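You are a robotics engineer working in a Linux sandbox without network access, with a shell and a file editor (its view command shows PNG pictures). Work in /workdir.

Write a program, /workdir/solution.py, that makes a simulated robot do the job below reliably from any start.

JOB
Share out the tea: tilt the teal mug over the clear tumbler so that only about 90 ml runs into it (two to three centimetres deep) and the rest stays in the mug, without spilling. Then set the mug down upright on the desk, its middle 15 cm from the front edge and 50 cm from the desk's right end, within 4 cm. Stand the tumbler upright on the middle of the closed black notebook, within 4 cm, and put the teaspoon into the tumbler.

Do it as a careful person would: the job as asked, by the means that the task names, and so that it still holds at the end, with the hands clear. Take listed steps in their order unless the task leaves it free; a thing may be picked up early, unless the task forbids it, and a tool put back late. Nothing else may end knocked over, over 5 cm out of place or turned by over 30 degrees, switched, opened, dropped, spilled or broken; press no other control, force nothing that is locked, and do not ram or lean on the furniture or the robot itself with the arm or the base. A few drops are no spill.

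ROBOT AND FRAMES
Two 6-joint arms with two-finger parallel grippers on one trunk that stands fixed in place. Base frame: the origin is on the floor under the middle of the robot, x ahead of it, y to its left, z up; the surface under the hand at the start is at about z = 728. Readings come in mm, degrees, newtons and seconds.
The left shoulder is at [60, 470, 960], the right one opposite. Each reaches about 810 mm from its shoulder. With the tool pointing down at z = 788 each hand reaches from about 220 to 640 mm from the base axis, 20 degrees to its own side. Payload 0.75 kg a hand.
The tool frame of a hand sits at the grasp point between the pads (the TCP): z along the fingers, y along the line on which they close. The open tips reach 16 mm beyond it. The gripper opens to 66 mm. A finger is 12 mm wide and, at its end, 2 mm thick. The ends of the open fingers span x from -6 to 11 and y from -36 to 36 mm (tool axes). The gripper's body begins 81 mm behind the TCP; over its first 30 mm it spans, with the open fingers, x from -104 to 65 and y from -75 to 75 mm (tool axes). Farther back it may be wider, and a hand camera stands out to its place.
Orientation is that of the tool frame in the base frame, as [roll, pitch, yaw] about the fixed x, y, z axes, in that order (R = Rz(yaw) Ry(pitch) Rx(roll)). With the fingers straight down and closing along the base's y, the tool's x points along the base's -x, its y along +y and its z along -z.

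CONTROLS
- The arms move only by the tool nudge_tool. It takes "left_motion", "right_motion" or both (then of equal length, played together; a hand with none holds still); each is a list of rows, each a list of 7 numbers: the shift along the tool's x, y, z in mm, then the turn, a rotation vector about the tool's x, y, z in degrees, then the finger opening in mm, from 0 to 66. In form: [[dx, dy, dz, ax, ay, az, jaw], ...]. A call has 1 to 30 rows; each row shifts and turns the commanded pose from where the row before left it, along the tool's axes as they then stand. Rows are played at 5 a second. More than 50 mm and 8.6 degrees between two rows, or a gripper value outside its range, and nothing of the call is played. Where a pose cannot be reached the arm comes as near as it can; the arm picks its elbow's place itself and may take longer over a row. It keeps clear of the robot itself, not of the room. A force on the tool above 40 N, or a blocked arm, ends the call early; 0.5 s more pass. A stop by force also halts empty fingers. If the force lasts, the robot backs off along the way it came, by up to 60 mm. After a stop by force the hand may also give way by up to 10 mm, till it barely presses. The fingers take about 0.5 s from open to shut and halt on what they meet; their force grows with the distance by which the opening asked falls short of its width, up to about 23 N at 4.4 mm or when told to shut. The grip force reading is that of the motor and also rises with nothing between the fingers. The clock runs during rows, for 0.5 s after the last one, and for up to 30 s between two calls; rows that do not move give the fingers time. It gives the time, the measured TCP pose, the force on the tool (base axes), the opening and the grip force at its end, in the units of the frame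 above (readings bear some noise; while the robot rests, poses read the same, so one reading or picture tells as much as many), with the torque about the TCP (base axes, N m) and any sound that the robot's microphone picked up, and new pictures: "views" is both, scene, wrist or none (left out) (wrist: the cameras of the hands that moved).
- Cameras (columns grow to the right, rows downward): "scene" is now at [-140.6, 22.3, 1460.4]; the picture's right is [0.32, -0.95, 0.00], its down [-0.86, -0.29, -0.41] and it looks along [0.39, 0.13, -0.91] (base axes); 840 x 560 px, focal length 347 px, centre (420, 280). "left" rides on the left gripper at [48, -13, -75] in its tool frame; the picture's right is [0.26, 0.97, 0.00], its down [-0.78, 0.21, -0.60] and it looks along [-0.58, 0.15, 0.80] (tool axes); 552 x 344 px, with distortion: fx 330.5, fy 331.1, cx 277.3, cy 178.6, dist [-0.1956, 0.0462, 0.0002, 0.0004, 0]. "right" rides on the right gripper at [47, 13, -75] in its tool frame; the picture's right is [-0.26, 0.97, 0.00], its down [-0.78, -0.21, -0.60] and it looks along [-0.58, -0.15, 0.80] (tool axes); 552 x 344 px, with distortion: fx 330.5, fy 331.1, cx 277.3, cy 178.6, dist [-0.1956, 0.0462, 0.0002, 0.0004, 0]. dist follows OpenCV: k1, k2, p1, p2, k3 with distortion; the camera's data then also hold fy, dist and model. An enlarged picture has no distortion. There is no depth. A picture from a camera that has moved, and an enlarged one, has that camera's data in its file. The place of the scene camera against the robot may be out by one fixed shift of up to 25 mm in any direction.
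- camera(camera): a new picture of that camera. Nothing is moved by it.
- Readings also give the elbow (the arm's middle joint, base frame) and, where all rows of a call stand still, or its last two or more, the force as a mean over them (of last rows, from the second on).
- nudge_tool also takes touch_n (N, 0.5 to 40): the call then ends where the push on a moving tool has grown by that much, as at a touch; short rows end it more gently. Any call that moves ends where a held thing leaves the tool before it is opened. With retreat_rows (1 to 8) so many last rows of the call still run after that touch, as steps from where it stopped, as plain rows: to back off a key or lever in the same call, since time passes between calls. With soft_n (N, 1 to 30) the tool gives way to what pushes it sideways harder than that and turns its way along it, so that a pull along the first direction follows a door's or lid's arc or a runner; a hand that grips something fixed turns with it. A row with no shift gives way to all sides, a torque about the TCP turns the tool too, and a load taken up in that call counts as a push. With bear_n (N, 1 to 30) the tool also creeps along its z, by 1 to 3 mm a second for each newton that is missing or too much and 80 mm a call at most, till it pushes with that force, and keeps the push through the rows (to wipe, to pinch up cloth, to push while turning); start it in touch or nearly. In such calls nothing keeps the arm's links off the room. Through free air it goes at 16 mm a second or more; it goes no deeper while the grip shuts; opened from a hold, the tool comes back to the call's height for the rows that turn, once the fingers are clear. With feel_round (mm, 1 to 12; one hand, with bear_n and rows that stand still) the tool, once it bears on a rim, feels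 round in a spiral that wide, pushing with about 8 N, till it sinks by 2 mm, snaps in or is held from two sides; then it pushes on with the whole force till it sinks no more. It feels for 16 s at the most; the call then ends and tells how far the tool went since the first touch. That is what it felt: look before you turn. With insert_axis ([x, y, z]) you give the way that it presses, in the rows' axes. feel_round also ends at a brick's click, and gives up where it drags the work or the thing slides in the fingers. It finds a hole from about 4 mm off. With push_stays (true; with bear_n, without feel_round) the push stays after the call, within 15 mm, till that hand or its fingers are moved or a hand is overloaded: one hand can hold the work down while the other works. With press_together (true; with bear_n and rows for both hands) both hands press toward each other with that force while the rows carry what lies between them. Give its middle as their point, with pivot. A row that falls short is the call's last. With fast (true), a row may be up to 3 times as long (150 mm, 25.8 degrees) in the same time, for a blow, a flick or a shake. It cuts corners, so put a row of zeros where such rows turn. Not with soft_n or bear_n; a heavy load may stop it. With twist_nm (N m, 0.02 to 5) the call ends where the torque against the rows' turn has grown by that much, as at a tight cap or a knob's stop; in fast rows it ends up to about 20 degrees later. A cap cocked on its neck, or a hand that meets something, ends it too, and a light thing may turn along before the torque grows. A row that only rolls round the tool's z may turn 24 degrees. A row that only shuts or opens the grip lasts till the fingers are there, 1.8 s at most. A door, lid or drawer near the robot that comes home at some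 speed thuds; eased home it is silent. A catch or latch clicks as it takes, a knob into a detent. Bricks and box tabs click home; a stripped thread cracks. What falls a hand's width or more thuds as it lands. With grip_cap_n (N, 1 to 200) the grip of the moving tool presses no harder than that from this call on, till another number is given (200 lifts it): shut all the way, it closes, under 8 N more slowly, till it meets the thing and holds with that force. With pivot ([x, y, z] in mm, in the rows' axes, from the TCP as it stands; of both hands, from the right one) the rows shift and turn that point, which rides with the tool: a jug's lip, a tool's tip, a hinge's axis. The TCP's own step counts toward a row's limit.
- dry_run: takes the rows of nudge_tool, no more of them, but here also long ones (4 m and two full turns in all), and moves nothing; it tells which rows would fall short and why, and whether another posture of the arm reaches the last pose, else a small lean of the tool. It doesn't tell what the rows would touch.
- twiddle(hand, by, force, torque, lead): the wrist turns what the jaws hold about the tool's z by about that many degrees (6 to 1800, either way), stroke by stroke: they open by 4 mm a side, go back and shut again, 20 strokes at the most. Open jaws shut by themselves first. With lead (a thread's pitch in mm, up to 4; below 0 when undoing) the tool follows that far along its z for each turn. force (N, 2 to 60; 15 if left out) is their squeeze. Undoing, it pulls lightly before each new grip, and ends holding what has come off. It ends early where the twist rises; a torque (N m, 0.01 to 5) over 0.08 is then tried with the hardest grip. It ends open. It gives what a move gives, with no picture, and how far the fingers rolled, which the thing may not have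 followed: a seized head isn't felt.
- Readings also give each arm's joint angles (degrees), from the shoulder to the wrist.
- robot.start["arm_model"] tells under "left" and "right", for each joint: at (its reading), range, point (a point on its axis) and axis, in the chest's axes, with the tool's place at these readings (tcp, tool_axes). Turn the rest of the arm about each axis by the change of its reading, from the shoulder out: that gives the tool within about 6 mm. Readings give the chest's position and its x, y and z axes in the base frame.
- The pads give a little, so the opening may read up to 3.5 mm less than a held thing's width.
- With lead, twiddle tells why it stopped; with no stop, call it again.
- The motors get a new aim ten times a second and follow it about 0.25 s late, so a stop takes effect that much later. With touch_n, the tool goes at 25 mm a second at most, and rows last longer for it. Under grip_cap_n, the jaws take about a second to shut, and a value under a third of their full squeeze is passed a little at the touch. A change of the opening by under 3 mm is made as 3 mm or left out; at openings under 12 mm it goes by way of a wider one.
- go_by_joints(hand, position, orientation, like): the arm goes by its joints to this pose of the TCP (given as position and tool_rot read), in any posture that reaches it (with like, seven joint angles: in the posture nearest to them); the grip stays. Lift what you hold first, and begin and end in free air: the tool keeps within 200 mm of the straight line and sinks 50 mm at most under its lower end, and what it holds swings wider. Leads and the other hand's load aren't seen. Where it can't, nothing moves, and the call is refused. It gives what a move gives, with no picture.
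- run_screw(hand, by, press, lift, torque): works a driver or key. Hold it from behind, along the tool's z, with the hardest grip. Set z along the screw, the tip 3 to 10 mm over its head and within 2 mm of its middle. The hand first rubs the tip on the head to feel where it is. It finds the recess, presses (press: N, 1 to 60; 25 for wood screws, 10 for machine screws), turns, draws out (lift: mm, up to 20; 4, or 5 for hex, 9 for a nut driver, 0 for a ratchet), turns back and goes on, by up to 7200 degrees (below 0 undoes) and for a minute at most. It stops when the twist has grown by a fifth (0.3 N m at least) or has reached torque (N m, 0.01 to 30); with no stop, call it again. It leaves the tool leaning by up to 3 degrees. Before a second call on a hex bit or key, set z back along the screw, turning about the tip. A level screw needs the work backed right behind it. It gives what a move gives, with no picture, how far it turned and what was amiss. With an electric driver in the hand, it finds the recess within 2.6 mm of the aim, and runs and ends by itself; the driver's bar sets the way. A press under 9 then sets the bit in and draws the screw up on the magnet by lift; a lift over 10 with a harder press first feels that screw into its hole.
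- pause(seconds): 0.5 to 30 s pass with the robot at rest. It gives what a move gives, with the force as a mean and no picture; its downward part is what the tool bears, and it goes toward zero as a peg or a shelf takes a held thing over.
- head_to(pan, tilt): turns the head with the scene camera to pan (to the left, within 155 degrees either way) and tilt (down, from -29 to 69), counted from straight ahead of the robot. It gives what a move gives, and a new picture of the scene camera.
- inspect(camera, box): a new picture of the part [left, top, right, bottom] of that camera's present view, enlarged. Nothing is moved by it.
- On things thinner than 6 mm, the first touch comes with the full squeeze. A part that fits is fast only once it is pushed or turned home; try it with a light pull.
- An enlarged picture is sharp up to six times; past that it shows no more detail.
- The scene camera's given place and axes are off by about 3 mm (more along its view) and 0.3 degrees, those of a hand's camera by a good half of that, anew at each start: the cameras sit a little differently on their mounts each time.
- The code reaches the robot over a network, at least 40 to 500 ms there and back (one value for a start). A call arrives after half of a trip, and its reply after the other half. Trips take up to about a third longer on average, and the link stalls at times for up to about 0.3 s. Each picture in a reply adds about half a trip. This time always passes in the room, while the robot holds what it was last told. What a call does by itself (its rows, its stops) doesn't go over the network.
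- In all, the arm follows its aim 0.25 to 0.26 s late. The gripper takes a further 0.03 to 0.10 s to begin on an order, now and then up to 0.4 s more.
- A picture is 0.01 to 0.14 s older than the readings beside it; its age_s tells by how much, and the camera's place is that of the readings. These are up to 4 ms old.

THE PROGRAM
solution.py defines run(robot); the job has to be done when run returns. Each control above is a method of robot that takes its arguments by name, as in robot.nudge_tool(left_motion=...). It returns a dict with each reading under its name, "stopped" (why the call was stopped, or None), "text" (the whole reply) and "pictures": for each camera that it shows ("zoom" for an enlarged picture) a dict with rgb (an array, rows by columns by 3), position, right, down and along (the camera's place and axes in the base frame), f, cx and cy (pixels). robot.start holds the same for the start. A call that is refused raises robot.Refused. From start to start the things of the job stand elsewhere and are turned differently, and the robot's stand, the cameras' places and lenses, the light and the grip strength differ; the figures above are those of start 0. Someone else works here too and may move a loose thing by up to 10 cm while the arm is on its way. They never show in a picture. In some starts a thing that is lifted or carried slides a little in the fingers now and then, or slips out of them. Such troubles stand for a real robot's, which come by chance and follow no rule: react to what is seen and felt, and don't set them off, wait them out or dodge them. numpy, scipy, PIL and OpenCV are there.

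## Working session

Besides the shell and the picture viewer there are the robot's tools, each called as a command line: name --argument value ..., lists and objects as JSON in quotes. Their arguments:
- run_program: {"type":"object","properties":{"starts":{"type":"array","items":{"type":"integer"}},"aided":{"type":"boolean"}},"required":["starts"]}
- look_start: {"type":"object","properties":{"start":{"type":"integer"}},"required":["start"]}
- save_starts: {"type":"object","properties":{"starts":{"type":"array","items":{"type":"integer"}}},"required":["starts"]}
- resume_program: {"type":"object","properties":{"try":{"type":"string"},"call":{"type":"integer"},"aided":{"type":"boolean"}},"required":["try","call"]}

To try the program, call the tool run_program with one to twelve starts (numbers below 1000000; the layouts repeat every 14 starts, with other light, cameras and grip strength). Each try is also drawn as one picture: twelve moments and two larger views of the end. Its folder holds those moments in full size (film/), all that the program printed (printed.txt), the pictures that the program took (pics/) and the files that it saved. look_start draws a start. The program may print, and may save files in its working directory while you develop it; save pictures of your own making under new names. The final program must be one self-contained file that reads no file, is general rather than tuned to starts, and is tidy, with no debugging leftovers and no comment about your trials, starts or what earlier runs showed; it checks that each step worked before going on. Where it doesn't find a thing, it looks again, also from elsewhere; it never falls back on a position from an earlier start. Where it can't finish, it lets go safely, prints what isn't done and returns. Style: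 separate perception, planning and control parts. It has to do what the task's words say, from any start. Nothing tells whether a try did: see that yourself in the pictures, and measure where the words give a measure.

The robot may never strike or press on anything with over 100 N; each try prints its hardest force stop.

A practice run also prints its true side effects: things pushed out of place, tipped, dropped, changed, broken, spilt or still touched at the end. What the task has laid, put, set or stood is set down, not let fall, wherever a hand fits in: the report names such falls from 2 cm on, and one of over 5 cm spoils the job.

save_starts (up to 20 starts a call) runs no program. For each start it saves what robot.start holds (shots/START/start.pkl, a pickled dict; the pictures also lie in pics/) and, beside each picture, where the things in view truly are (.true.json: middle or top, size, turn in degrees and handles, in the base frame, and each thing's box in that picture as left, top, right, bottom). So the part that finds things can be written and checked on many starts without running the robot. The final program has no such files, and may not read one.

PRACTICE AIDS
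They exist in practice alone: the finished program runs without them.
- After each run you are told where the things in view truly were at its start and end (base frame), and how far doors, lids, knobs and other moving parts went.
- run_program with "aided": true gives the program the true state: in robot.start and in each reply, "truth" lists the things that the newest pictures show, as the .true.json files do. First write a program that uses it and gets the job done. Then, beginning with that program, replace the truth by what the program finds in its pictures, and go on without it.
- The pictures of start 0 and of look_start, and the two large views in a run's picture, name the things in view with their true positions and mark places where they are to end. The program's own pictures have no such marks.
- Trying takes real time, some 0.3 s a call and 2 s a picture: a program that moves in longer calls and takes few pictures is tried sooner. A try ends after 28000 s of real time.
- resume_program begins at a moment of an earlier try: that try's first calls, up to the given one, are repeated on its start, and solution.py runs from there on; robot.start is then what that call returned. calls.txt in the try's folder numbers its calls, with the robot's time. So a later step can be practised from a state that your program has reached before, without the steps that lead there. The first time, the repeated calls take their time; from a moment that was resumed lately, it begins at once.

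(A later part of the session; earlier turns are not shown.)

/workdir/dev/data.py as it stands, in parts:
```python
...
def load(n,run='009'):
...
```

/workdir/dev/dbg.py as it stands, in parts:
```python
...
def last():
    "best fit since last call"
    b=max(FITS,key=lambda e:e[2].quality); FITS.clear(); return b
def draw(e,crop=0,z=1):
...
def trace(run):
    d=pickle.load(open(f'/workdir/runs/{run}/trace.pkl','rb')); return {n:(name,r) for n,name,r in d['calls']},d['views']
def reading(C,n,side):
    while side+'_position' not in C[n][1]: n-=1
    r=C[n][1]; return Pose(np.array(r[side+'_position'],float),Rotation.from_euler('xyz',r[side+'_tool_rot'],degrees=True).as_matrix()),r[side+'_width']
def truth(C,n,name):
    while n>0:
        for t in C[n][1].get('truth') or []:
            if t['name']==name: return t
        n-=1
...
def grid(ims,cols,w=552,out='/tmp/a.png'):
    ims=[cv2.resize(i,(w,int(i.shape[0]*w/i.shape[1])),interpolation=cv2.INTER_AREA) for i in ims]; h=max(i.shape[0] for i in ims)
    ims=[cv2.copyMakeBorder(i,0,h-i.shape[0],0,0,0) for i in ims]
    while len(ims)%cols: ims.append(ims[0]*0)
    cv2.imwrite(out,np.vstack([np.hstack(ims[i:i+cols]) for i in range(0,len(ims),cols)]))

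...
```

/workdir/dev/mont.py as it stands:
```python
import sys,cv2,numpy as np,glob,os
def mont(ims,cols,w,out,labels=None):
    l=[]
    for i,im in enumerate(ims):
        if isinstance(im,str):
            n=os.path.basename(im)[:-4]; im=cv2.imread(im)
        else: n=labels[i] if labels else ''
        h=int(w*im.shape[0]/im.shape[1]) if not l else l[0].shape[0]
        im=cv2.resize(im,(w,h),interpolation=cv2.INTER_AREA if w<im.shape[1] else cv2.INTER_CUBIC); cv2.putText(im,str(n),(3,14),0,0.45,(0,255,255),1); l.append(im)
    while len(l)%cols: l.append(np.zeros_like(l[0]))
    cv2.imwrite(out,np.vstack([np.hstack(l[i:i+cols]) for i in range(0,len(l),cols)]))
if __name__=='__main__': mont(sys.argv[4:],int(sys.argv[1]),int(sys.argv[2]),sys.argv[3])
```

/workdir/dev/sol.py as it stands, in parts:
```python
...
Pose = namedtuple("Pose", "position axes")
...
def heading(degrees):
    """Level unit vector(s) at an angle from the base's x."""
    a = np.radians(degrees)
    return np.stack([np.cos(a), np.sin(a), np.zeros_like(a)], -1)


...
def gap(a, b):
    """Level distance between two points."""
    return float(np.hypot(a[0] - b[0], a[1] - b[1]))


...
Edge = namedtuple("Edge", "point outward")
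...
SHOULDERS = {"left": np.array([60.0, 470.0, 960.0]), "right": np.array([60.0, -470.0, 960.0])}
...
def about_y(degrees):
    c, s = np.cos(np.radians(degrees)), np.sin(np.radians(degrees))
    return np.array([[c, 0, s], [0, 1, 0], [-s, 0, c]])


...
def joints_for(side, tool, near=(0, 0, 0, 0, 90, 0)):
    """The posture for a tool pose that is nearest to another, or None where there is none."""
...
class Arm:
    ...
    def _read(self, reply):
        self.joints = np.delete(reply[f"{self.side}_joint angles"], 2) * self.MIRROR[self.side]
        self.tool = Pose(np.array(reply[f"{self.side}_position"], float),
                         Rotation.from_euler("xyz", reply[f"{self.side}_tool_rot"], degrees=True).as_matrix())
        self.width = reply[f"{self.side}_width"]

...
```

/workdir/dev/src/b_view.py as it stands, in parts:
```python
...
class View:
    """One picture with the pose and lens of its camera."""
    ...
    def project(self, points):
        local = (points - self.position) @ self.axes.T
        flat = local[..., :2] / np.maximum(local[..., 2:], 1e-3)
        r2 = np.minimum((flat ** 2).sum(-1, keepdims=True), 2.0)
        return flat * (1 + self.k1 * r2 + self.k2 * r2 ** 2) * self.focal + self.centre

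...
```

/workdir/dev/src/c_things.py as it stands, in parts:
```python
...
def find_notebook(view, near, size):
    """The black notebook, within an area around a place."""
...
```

View /workdir/runs/021_start21/film.png

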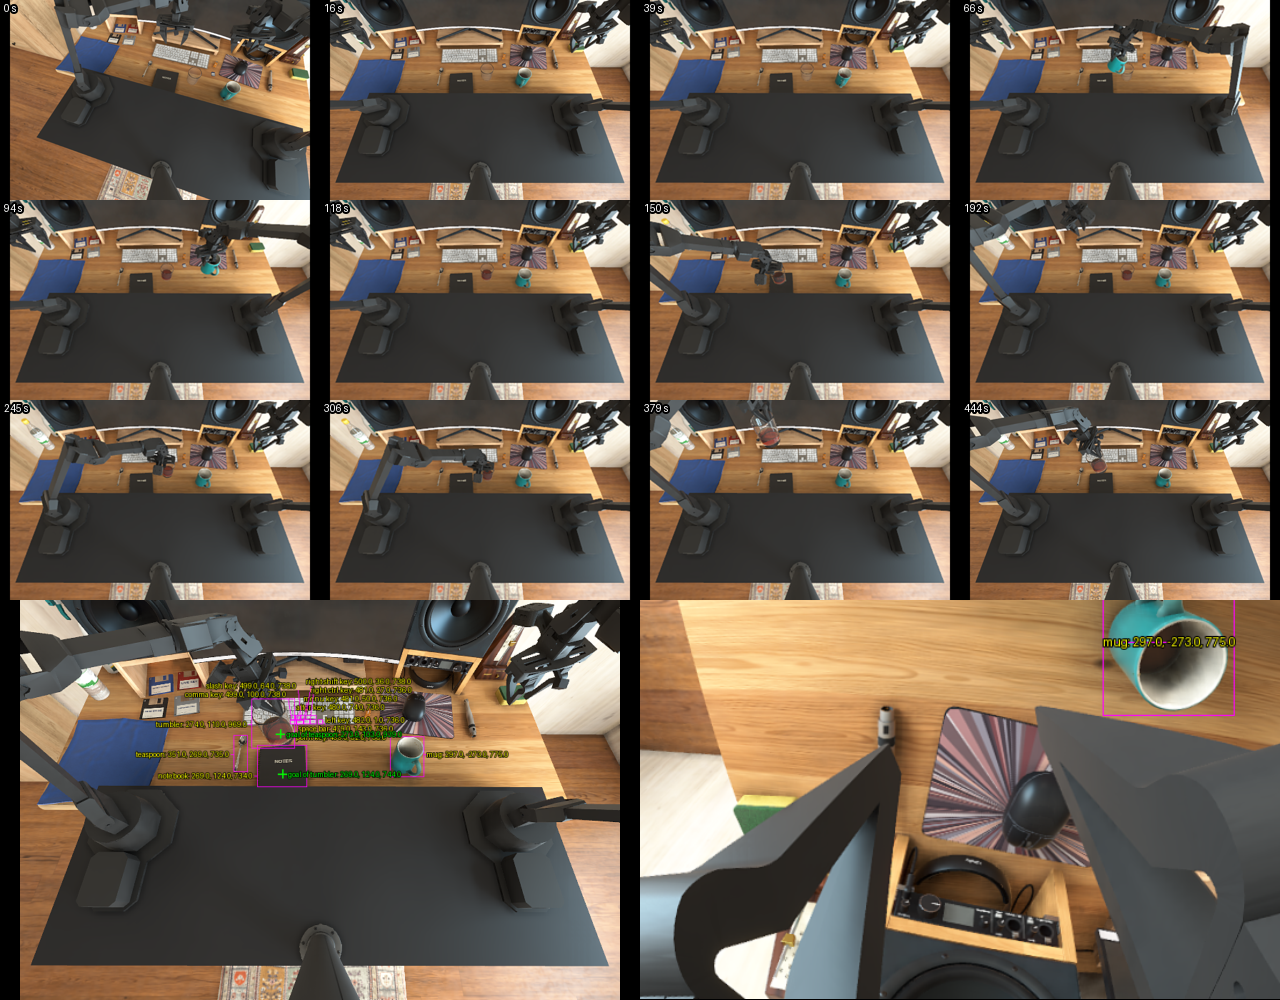

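```bash
cd /workdir/dev; cat > t25.py <<'E'
from dbg import *
import re,sys,os
out=[]
for f in sorted(glob.glob('/workdir/runs/02*/log.txt')+glob.glob('/workdir/runs/018_*/log.txt')):
    run=f.split('/')[-2]; C,V=trace(run); seq=[];ctx='';prev=None
    for l in open(f):
        m=re.search(r'\[(\d+)\] (\w) n=(\d+) at \[(.*?)\] err \[(.*?)\]',l)
        if re.match(r'(stand_mug|move_tumbler|take_spoon|put_back)',l): ctx=l.split()[0]
        if m:
            side={'l':'left','r':'right'}[m[2]]; r=C[int(m[1])][1]
            e=(r[side+'_position'][2],r[side+'_force'][2],float(m[5].split()[2]),r[side+'_joint angles'][3])
        if m and m[3]=='2': seq.append(e)
        elif m or seq:
            if len(seq)>2: out.append((run,ctx,np.array([prev]+seq)))
            seq=[]
            if m: prev=e
pickle.dump(out,open('/tmp/td.pkl','wb'))
for run,ctx,a in out:
    if run>='020': print(run[1:].replace('_start','/'),ctx[:6],'e%.0f'%a[0,3],'dz',' '.join('%.1f'%x for x in -np.diff(a[:-1,0])),'| F',' '.join('%.0f'%x for x in a[:,1]))
E
python t25.py
```

```text
20/10 stand_ e100 dz 2.9 2.2 3.4 3.5 2.1 3.0 0.1 0.1 | F 1 2 1 3 3 2 4 12 16 -8
20/10 move_t e98 dz 3.6 2.9 3.7 4.1 3.1 2.7 3.5 2.4 3.4 2.5 0.5 0.4 2.0 | F -2 0 4 2 3 2 3 3 3 2 5 8 10 12 -4
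20/10 take_s e122 dz 3.2 2.7 2.1 2.4 0.1 0.1 | F 7 6 6 6 10 20 27 -7
20/11 stand_ e107 dz 2.3 2.4 4.0 2.7 0.2 0.3 | F 4 3 4 4 5 9 15 -6
20/11 move_t e94 dz 1.0 3.3 3.0 3.6 2.9 2.7 3.1 2.2 0.3 | F -0 1 3 2 2 3 2 2 4 7 -8
20/12 stand_ e110 dz 3.4 2.9 3.6 2.5 3.6 0.5 0.4 0.1 | F 3 3 4 3 2 2 7 13 17 -9
20/12 move_t e122 dz -0.0 1.4 1.3 | F 8 13 17 18 -8
20/12 take_s e128 dz 3.3 2.8 2.8 0.2 0.1 | F 6 6 6 7 16 27 -8
20/13 stand_ e115 dz 3.6 3.4 2.8 2.9 2.8 0.2 0.1 | F 4 2 1 3 3 4 11 19 -7
20/13 move_t e99 dz 6.6 1.9 3.1 2.6 3.2 0.8 0.5 | F 4 0 2 3 3 3 6 7 -7
20/13 take_s e121 dz 2.9 2.9 3.9 1.1 -0.0 -0.0 | F 6 5 6 6 11 22 30 -4
20/4 stand_ e109 dz 1.9 4.4 1.6 4.1 0.2 0.4 | F -9 3 1 3 3 7 13 -7
20/4 put_ba e62 dz 3.5 3.5 1.2 -0.0 -0.0 | F 2 2 2 5 7 8 -6
20/4 move_t e37 dz 4.3 5.4 -0.0 0.3 0.3 | F -2 1 -3 1 3 6 -7
20/4 take_s e137 dz 3.3 2.5 2.9 2.5 0.2 | F 6 6 7 7 12 27 36
20/4 take_s e136 dz 2.7 2.3 2.8 2.2 0.1 | F 6 6 6 6 14 24 -10
20/6 stand_ e101 dz 3.2 3.2 1.9 3.0 2.9 1.1 -0.1 | F -1 1 1 1 1 0 7 12 -8
20/6 stand_ e119 dz 2.7 2.4 3.0 3.3 2.3 0.2 0.1 | F 2 3 3 3 3 7 18 23 -7
20/6 move_t e101 dz 2.4 2.6 2.6 3.2 3.4 3.0 0.8 0.5 | F -2 2 -0 2 2 2 4 7 10 -6
20/6 take_s e136 dz 2.5 2.8 3.1 3.3 0.5 0.1 | F 8 7 8 8 7 21 29 -6
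21/14 stand_ e114 dz 3.5 3.8 2.6 3.2 0.9 0.2 -0.0 | F 4 3 2 3 3 6 14 20 -6
21/14 move_t e64 dz 1.4 3.8 4.5 3.6 1.2 2.4 3.8 1.6 2.4 4.2 3.0 2.4 4.5 1.8 0.8 0.2 | F 2 4 3 1 2 3 2 3 3 4 3 2 3 1 2 4 7 -8
21/14 move_t e85 dz 6.3 3.6 2.0 2.7 2.7 3.6 2.3 3.2 3.0 2.6 4.0 1.4 0.5 0.9 | F 3 -1 0 2 3 3 2 3 2 3 3 3 5 6 9 -6
21/14 take_s e117 dz 4.0 2.9 2.7 3.1 0.8 0.1 | F 5 6 6 6 6 14 22 -1
21/15 stand_ e109 dz 3.2 2.5 2.9 3.7 0.7 0.2 0.1 | F 2 3 3 3 3 6 15 20 -6
21/15 move_t e67 dz -0.8 3.5 2.0 1.2 | F -10 -3 1 -2 1 -9
21/15 take_s e115 dz 2.4 2.9 2.0 3.4 1.9 0.1 | F 6 6 7 6 6 8 14 -6
21/16 stand_ e107 dz 2.8 2.2 3.6 3.0 2.8 1.8 -0.0 0.2 | F 2 3 3 2 2 3 7 12 16 -7
21/16 move_t e98 dz 2.5 3.8 2.5 3.0 2.6 3.4 3.4 2.9 2.8 3.0 2.7 3.7 3.4 2.7 0.3 0.7 1.6 | F -1 1 3 4 2 2 2 4 4 2 2 3 2 2 4 6 10 11 -6
21/16 take_s e116 dz 2.0 3.7 3.2 1.7 0.2 | F 6 6 6 5 7 17 -7
21/17 stand_ e116 dz 2.8 3.5 2.6 3.5 2.5 0.7 0.1 | F 2 3 4 3 4 4 10 15 -8
21/17 move_t e113 dz 5.1 2.1 4.0 2.1 3.7 1.5 4.1 3.8 2.4 3.3 2.8 2.7 3.5 1.6 0.1 0.4 | F 1 -0 2 3 1 3 4 4 4 4 5 4 4 3 6 8 13 -7
21/17 move_t e83 dz 2.6 3.4 3.4 2.5 3.5 3.9 2.6 2.5 3.7 3.4 2.1 3.2 2.9 2.3 3.3 2.5 1.2 1.0 0.5 | F 2 2 3 3 2 3 2 3 2 2 2 2 3 2 3 2 2 6 8 10 -2
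21/17 take_s e116 dz 2.2 3.0 2.2 2.9 0.7 | F 7 6 7 6 7 14 -5
21/19 stand_ e99 dz 3.1 3.7 2.6 3.1 3.0 2.5 0.3 -0.1 | F 3 3 3 4 4 4 6 10 15 -8
21/19 move_t e108 dz 2.8 3.2 2.5 3.3 2.5 2.9 3.5 2.8 3.3 3.5 2.7 2.2 1.4 0.2 0.4 | F 3 3 3 3 3 4 4 4 3 3 2 4 3 6 9 10 -9
21/19 move_t e80 dz 3.4 0.7 1.1 2.4 2.9 3.0 2.9 3.1 2.7 2.6 3.9 2.8 2.3 3.7 2.7 0.6 0.8 | F -6 -1 1 3 3 3 3 3 3 4 2 2 3 4 3 3 6 8 -5
21/19 take_s e133 dz 3.1 3.0 2.9 2.1 0.2 | F 5 8 7 8 12 24 -6
21/21 stand_ e119 dz 2.5 3.9 3.3 2.5 0.5 0.1 | F 2 3 2 3 2 11 16 -6
21/21 put_ba e63 dz 3.1 2.5 3.4 2.4 3.0 2.9 3.9 3.1 2.9 2.8 3.6 3.4 3.7 3.4 1.5 0.7 0.3 0.5 | F 2 4 3 2 2 2 2 3 3 2 2 3 2 2 2 2 6 8 10 -6
21/21 put_ba e62 dz 2.3 2.2 3.4 5.2 2.4 2.5 3.3 2.2 3.4 3.2 2.2 3.6 3.2 3.4 2.1 0.1 0.2 | F 2 2 3 3 2 2 2 2 2 2 2 2 2 2 2 4 7 10 -4
```

```bash
cd /workdir/runs; for s in 14 17 19; do echo == $s; sed -n '/^move_tumbler/,/^put_spoon/p' 021_start$s/log.txt | grep -E "^stand|choose|find_not|find_tum|grip|^recover" | cut -c1-150 | sed 's/mug\[[^ ]* [^ ]* [^ ]*//'; done; grep -A14 "^take_spoon" 021_start19/log.txt | cut -c1-170 | head -30
```

```text
== 14
  choose tumbler 10 right face 90 lean 26
  grip [ 36.4   7.4 -25. ] [ -0.   25.1 -51.5] drift [ 2.4 -3.6  3.7]
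  grip [ 36.4   7.4 -25. ] [ -0.   25.1 -51.5] drift [ 2.4 -3.6  3.7]
  [79] find_notebook: [367.   75.6 741. ] yaw 59 q=0.58 m=0.75 pic=79
stand [79]  tum[380.0, 92.0, 851.0]/155.0/27 not[371.0, 76.0, 734.0]/149.0/0 tea[320.0, 323.0, 735.0]/-180.0/0
recover [99]  tum[402.0, 87.0, 787.0]/143.0/0 not[371.0, 76.0, 734.0]/149.0/0 tea[320.0, 323.0, 735.0]/-180.0/0
  [104] find_tumbler_on: rim[403.   85.8 831.7] tilt 0.0@0 hNone q=0.79 pic=104
  [105] find_notebook: [368.2  75.2 741. ] yaw 58 q=0.56 m=0.75 pic=105
  choose tumbler 10 left face 75 lean -0
  grip [ 36.4   2.5 -27.8] [ -0.    0.  -57.3] drift [ 0.1  0.7 -0.1]
  grip [ 36.4   2.5 -27.8] [ -0.    0.  -57.3] drift [ 0.1  0.7 -0.1]
  [118] find_notebook: [371.1  73.3 741. ] yaw 59 q=0.60 m=0.69 pic=118
stand [118]  tum[371.0, 80.0, 844.0]/142.0/2 not[371.0, 76.0, 734.0]/149.0/0 tea[320.0, 323.0, 735.0]/-180.0/0
recover [136]  tum[368.0, 79.0, 787.0]/142.0/0 not[371.0, 76.0, 734.0]/149.0/0 tea[320.0, 323.0, 735.0]/-180.0/0
  [142] find_tumbler_on: rim[369.6  77.2 831.7] tilt 0.0@0 hNone q=0.75 pic=142
  [143] find_notebook: [367.4  75.7 741. ] yaw 59 q=0.77 m=0.71 pic=143
== 17
  choose tumbler 10 left face 60 lean 26
  grip [ 36.4  -7.3 -24.9] [  0.  -25.1 -51.5] drift [-1.7 -1.9  4.1]
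  grip [ 36.4  -7.3 -24.9] [  0.  -25.1 -51.5] drift [-1.7 -1.9  4.1]
  [82] find_notebook: [374.4 132.9 741. ] yaw 3 q=0.68 m=0.77 pic=82
stand [82]  tum[394.0, 135.0, 844.0]/38.0/11 not[378.0, 135.0, 734.0]/93.0/0 tea[452.0, 296.0, 735.0]/-56.0/0
recover [102]  tum[403.0, 133.0, 787.0]/42.0/0 not[378.0, 135.0, 734.0]/93.0/0 tea[452.0, 296.0, 735.0]/-56.0/0
  [108] find_tumbler_on: rim[403.5 131.3 831.7] tilt 0.0@0 hNone q=0.82 pic=108
  [109] find_notebook: [374.7 132.9 741. ] yaw 3 q=0.71 m=0.81 pic=109
  choose tumbler 10 left face 0 lean -0
  grip [ 36.4   2.5 -27.6] [ -0.    0.  -57.3] drift [-2.6 -0.8  2.4]
  grip [ 36.4   2.5 -27.6] [ -0.    0.  -57.3] drift [-2.6 -0.8  2.4]
  [120] find_notebook: [374.5 132.9 741. ] yaw 3 q=0.70 m=0.77 pic=120
stand [120]  tum[378.0, 138.0, 843.0]/40.0/2 not[378.0, 135.0, 734.0]/93.0/0 tea[452.0, 296.0, 735.0]/-56.0/0
recover [143]  tum[376.0, 135.0, 787.0]/40.0/0 not[378.0, 135.0, 734.0]/93.0/0 tea[452.0, 296.0, 735.0]/-56.0/0
  [148] find_tumbler_on: rim[376.6 133.  831.7] tilt 0.0@0 hNone q=0.74 pic=148
  [149] find_notebook: [378.5 133.  741. ] yaw 3 q=0.65 m=0.79 pic=149
== 19
  choose tumbler 7 left face 45 lean 26
  grip [ 36.4  -8.3 -27. ] [  0.  -25.1 -51.5] drift [6.2 9.3 4.4]
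  grip [ 36.4  -8.3 -27. ] [  0.  -25.1 -51.5] drift [6.2 9.3 4.4]
  [85] find_notebook: [356.2  90.6 741. ] yaw 7 q=0.53 m=0.73 pic=85
stand [85]  tum[371.0, 79.0, 842.0]/-114.0/20 not[360.0, 96.0, 734.0]/-82.0/0 tea[289.0, 328.0, 735.0]/-66.0/0
recover [104]  tum[390.0, 95.0, 787.0]/-102.0/0 not[360.0, 96.0, 734.0]/-82.0/0 tea[289.0, 328.0, 735.0]/-66.0/0
  [110] find_tumbler_on: rim[390.5  89.7 831.7] tilt 0.0@0 hNone q=0.81 pic=110
  [111] find_notebook: [356.6  90.5 741. ] yaw 7 q=0.50 m=0.83 pic=111
  choose tumbler 10 left face 15 lean -0
  grip [ 36.4   2.5 -29.8] [ -0.    0.  -57.3] drift [2.  7.4 5.6]
  grip [ 36.4   2.5 -29.8] [ -0.    0.  -57.3] drift [2.  7.4 5.6]
  [123] find_notebook: [356.5  90.5 741. ] yaw 7 q=0.50 m=0.78 pic=123
stand [123]  tum[359.0, 90.0, 836.0]/-103.0/5 not[360.0, 96.0, 734.0]/-82.0/0 tea[289.0, 328.0, 735.0]/-66.0/0
recover [144]  tum[367.0, 96.0, 787.0]/-104.0/0 not[360.0, 96.0, 734.0]/-82.0/0 tea[289.0, 328.0, 735.0]/-66.0/0
  [149] find_tumbler_on: rim[367.3  90.5 831.7] tilt 0.0@0 hNone q=0.82 pic=149
  [150] find_notebook: [356.7  90.5 741. ] yaw 7 q=0.49 m=0.83 pic=150
take_spoon [152] mug[394.0, -274.0, 775.0]/-147.0/0 tum[367.0, 96.0, 787.0]/-104.0/0 not[360.0, 96.0, 734.0]/-82.0/0 tea[289.0, 328.0, 735.0]/-66.0/0
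  choose teaspoon 9 left face -66 lean 10
  [153] l n=23 at [275.3 360.9 816.1] err [-0.3 -4.6 -0.9] w=65.7 t=283
  [154] find_spoon: [285.  327.3 728. ] yaw 298 q=0.81 m=0.73 pic=154
  [155] l n=8 at [268.5 355.2 774. ] err [-1.5 -0.6  0.2] w=49.5 t=286
  [156] find_spoon: None q=0.16 m=0.13 pic=156
  [156] find_spoon: None q=0.16 m=0.38 pic=156
MISHAP in take_spoon the teaspoon is not where it was
MISHAP in put_spoon the teaspoon is not where it was
recover [156] mug[394.0, -274.0, 775.0]/-147.0/0 tum[367.0, 96.0, 787.0]/-104.0/0 not[360.0, 96.0, 734.0]/-82.0/0 tea[373.0, 296.0, 735.0]/-57.0/0
  [157] l n=16 at [268.4 356.6 918.7] err [-0.1  1.4  0.7] w=49.5 t=291
  [158] l n=22 at [ 290.  522. 1048.] err [-2.6  2.6 -1.1] w=49.5 t=296
  [160] find_mug: rim[ 407.6 -267.3  824. ] tilt 0.0@0 h-147 q=0.89 pic=160
  [161] find_tumbler_on: rim[367.3  90.5 831.7] tilt 0.0@0 hNone q=0.81 pic=161
  [162] find_notebook: [356.7  90.5 741. ] yaw 7 q=0.49 m=0.83 pic=162
--
take_spoon [164] mug[394.0, -274.0, 775.0]/-147.0/0 tum[367.0, 96.0, 787.0]/-104.0/0 not[360.0, 96.0, 734.0]/-82.0/0 tea[373.0, 296.0, 735.0]/-57.0/0
  choose teaspoon 12 left face -56 lean -10
  [165] l n=21 at [335.5 347.7 809.1] err [-2.1 -6.9 -1.3] w=65.7 t=312
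  [166] find_spoon: [372.8 300.4 728. ] yaw 307 q=0.92 m=0.87 pic=166
  [167] l n=7 at [349.  330.6 776.2] err [-1.2 -0.1  0.4] w=49.5 t=315
  [168] find_spoon: [374.2 300.6 728. ] yaw 307 q=0.89 m=0.86 pic=168
  [169] l n=4 at [353.6 329.7 757.7] err [ 2.2 -1.   0.9] w=31.5 t=317
  [170] l n=2 at [352.5 329.8 754.6] err [-1.5  0.1  0.1] w=31.5 t=318
  [171] l n=2 at [352.7 329.8 751.6] err [-1.3  0.1  0.1] w=31.5 t=319
  [172] l n=2 at [352.6 329.7 748.7] err [-1.4  0.   0.2] w=31.5 t=320
  [173] l n=2 at [352.7 329.5 746.6] err [-1.3 -0.2  1.1] w=31.5 t=321
  [174] l n=2 at [353.1 329.5 746.4] err [-0.9 -0.2  3.9] w=31.8 t=323
  [175] l n=2 at [352.9 329.5 746.6] err [-0.8  0.   0.5] w=31.8 t=324
  [176] l n=3 at [352.2 330.  746.4] err [-1.5  0.5  0.3] w=7.2 t=325
```

```bash
cd /workdir/runs; python - <<'E'
import re,glob
R=[]
for f in sorted(glob.glob('01[4-9]_*/log.txt')+glob.glob('02*/log.txt')):
    ch=None;g=None
    for l in open(f):
        m=re.search(r'choose (\w+) \d+ (\w+) face (\S+) lean (\S+)',l)
        if m: ch=m; g=None
        m=re.match(r'  grip \[(.*?)\]',l)
        if m and g is None: g=m[1].split()[2]
        if l.startswith('stand [') and ch and ch[1]!='teaspoon':
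            t=re.search(ch[1][:3]+r'\[.*?\]/\S+?/(\d+)',l)
            if t: R.append((ch[1][:3],abs(float(ch[4])),f[:11],ch[2][0],ch[4],g,t[1]))
for r in sorted(R):
    if r[0]=='tum' or r[1]>10: print(*r)
E
```

```text
mug 15.0 016_start2/ r 15 -20.7 1
mug 15.0 016_start3/ r -15 -21.3 3
mug 15.0 016_start3/ r -15 -22.5 2
mug 15.0 016_start3/ r -15 -22.9 2
mug 15.0 016_start4/ r 15 -21. 2
tum 0.0 016_start2/ l -0 -14. 4
tum 0.0 016_start4/ l -0 -15.4 4
tum 0.0 018_start12 l -0 -11. 3
tum 0.0 018_start12 l -0 -5.6 1
tum 0.0 020_start11 l -0 -24.9 4
tum 0.0 020_start12 l -0 -28.7 4
tum 0.0 021_start14 l -0 -27.8 2
tum 0.0 021_start16 l -0 -28.2 5
tum 0.0 021_start17 l -0 -27.6 2
tum 0.0 021_start19 l -0 -29.8 5
tum 10.0 020_start13 l 10 -30.2 1
tum 10.0 021_start21 l 10 -28.7 1
tum 10.0 021_start21 l 10 -28.7 3
tum 18.0 020_start10 l 18 -30.1 12
tum 18.0 020_start6/ l 18 -36.1 22
tum 18.0 021_start15 r 18 -28.3 10
tum 25.0 016_start3/ l 25 -21.6 10
tum 26.0 018_start8/ r 26 -1.5 3
tum 26.0 018_start8/ r 26 -11.6 3
tum 26.0 018_start9/ r 26 -11.3 9
tum 26.0 020_start4/ l 26 40.8 9
tum 26.0 020_start4/ l 26 40.8 9
tum 26.0 020_start4/ r 26 -23.2 17
tum 26.0 021_start14 r 26 -25. 27
tum 26.0 021_start17 l 26 -24.9 11
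tum 26.0 021_start19 l 26 -27. 20
tum 35.0 016_start4/ l 35 6.5 4
```

```bash
cd /workdir/dev; cat > t26.py <<'E'
from dbg import *
L=pickle.load(open('layouts.pkl','rb'))
for i,T in L.items():
    G=T['desk front']['yaw']; d=np.array(T['desk front']['top']); front=Edge(d+130*heading(G-90),G-90); goal=d+20*heading(G+90)+170*heading(G)
    nb=np.array(T['notebook']['centre'],float); yaw=T['notebook']['yaw']+90; tum=T['tumbler']['centre']
    P=np.array([[x,y,734.] for x in range(230,460,10) for y in range(-150,151,10)])
    be=np.maximum(np.abs((P-nb)@heading(yaw))-105,np.abs((P-nb)@heading(yaw+90))-77.5)
    dep=-(P-front.point)@heading(front.outward)
    far=np.max([np.linalg.norm((P-s)[:,:2],axis=1) for s in SHOULDERS.values()],0)
    s=f"{i} front {front.point[0]:.0f} G{G:.0f} tum {tum[:2]} L{gap(tum,SHOULDERS['left']):.0f} nb {nb[:2]} yaw {yaw%180:.0f} R{gap(nb,SHOULDERS['right']):.0f} L{gap(nb,SHOULDERS['left']):.0f}"
    for name,ok in (('off',(be>56)&(dep>55)&(P[:,0]>245)),('on',be<-40)):
        k=np.argmin(np.where(ok,far,1e9)); s+=f" | {name} {P[k,:2]} {far[k]:.0f}"
    print(s)
for d in range(520,640,10):
    print(d,[ (lambda q: None if q is None else round(q[2]))(joints_for('right',Pose(np.array([60+d,-470,z]),about_y(180-l)))) for z in (800,870) for l in (0,10,13)])
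E
python t26.py
```

```text
0 front 205 G-90 tum [289.0, -140.0] L652 nb [371.  76.] yaw 59 R628 L502 | off [260. -50.] 557 | on [340.  20.] 564
1 front 255 G-90 tum [395.0, -136.0] L692 nb [344.  60.] yaw 9 R601 L499 | off [320. -80.] 608 | on [290.  20.] 541
2 front 205 G-90 tum [307.0, -40.0] L567 nb [383. 137.] yaw 170 R688 L464 | off [260.   0.] 511 | on [330. 110.] 640
3 front 255 G-90 tum [445.0, -37.0] L637 nb [378. 135.] yaw 3 R683 L462 | off [310. -10.] 541 | on [320. 100.] 626
4 front 205 G-90 tum [286.0, -134.0] L645 nb [387. 112.] yaw 90 R668 L485 | off [260. -50.] 557 | on [350.  50.] 595
5 front 255 G-90 tum [338.0, -93.0] L628 nb [360.  96.] yaw 8 R641 L479 | off [310. -50.] 577 | on [300.  60.] 582
6 front 205 G-90 tum [331.0, -39.0] L577 nb [392. 122.] yaw 2 R679 L481 | off [260. -20.] 529 | on [330.  90.] 622
7 front 155 G-90 tum [352.0, -41.0] L589 nb [269. 124.] yaw 4 R630 L404 | off [270. -10.] 524 | on [230.  90.] 585
8 front 255 G-90 tum [310.0, -145.0] L664 nb [423.  63.] yaw 12 R645 L545 | off [ 310. -100.] 622 | on [370.  20.] 580
9 front 286 G-135 tum [433.0, -158.0] L730 nb [483.  35.] yaw 128 R659 L607 | off [350. -20.] 569 | on [450.  20.] 626
10 front 205 G-90 tum [323.0, -74.0] L604 nb [357.  96.] yaw 18 R639 L478 | off [280. -70.] 583 | on [310.  50.] 577
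11 front 205 G-90 tum [305.0, -33.0] L559 nb [385. 107.] yaw 0 R662 L487 | off [260. -30.] 539 | on [330.  70.] 604
12 front 205 G-90 tum [379.0, 14.0] L557 nb [323. 187.] yaw 164 R708 L386 | off [260.   0.] 511 | on [320. 150.] 672
13 front 205 G-90 tum [315.0, -60.0] L588 nb [391. 122.] yaw 178 R678 L480 | off [260. -10.] 520 | on [330.  90.] 622
520 [72, 84, 88, 69, 81, 84]
530 [69, 81, 85, 65, 78, 81]
540 [65, 78, 81, 60, 74, 78]
550 [60, 74, 78, 56, 71, 75]
560 [55, 71, 74, 51, 67, 71]
570 [50, 67, 71, 45, 63, 67]
580 [44, 62, 67, 37, 58, 63]
590 [36, 58, 63, 27, 53, 59]
600 [None, 53, 58, None, 48, 54]
610 [None, 47, 53, None, 41, 48]
620 [None, 40, 47, None, 33, 42]
630 [None, 32, 41, None, 18, 34]
```

```bash
cd /workdir/dev; cat > mknb2.py <<'E'
from dbg import *
import re
S=[]
for f in sorted(glob.glob('/workdir/runs/02*/log.txt')+glob.glob('/workdir/runs/01[68]_*/log.txt')):
    run=f.split('/')[-2]
    try: C,V=trace(run)
    except Exception: continue
    prev='';side=None
    for l in open(f):
        m=re.search(r'\] ([lr]) n=',l)
        if m: side={'l':'left','r':'right'}[m[1]]
        m=re.search(r'\[(\d+)\] find_notebook: (\S+).* pic=(\d+)',l)
        if m and (prev.startswith('  grip') or m[2]!='None'):
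            n=int(m[3]); t=truth(C,n,'notebook'); p=list(C[n][1]['pictures'].values())[0]
            if t and n in V: S.append(dict(run=run,n=n,pic=p,shift=V[n]-np.array(p['position']),true=t,held=prev.startswith('  grip'),tool=reading(C,n,side)[0],tum=truth(C,n,'tumbler')))
        prev=l
pickle.dump(S,open('/tmp/nb2.pkl','wb')); print(len(S),sum(s['held'] for s in S))
E
python mknb2.py; cat > t27.py <<'E'
from dbg import *
from multiprocessing import Pool
S=[s for s in pickle.load(open('/tmp/nb2.pkl','rb')) if s['held']]
def one(s):
    v=View(s['pic'],s['shift']); c=np.array(s['true']['centre'],float); MATCH.clear()
    r=find_notebook(v,c,(240,240)); e=last(); m=MATCH[-1]
    im=draw(e); u=v.project(c); im=cv2.getRectSubPix(im,(480,360),(float(u[0]),float(u[1])-30))
    return s['run'],s['n'],'%.2f q%.2f'%(m[0],e[2].quality),e[2].params[:2]-c[:2],im
if __name__=='__main__':
    R=Pool(2).map(one,S)
    for r in R: print(*r[:-1])
    R.sort(key=lambda r:r[2]); grid([r[-1] for r in R[:8]],4,400)
E
python t27.py
```

```text
96 24
016_start2 81 0.63 q0.49 [-3.   0.9]
016_start3 188 0.76 q0.66 [-3.8 -3.6]
016_start4 80 0.68 q0.66 [ 0.8 -0.4]
016_start4 110 0.71 q0.65 [ 0.8 -0.4]
018_start12 113 0.58 q0.90 [-0.4 -2.5]
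018_start8 109 0.70 q0.57 [-6.2 -3.2]
018_start9 79 0.62 q0.67 [3.2 5.8]
020_start10 84 0.57 q0.62 [-6.1  3.1]
020_start11 101 0.71 q0.52 [-5.5  3.1]
020_start12 83 0.56 q0.84 [-0.6 -2.6]
020_start13 84 0.68 q0.55 [-4.2 -1.5]
020_start4 113 0.69 q0.61 [ 0.8 -0.7]
020_start6 136 0.75 q0.64 [-4.5 -1. ]
021_start14 79 0.75 q0.60 [-4.  -0.4]
021_start14 118 0.68 q0.60 [ 0.1 -2.7]
021_start15 97 0.59 q0.40 [-2.7 -2.7]
021_start16 84 0.71 q0.41 [-3.5 -1.9]
021_start17 82 0.76 q0.68 [-3.6 -2.1]
021_start17 120 0.76 q0.70 [-3.5 -2.1]
021_start19 85 0.74 q0.53 [-3.8 -5.4]
021_start19 123 0.76 q0.50 [-3.5 -5.5]
021_start21 81 0.39 q0.41 [ 2.9 -2.8]
021_start21 130 0.41 q0.43 [ 2.8 -2.8]
021_start21 181 0.32 q0.34 [-49.5  -4.7]
```

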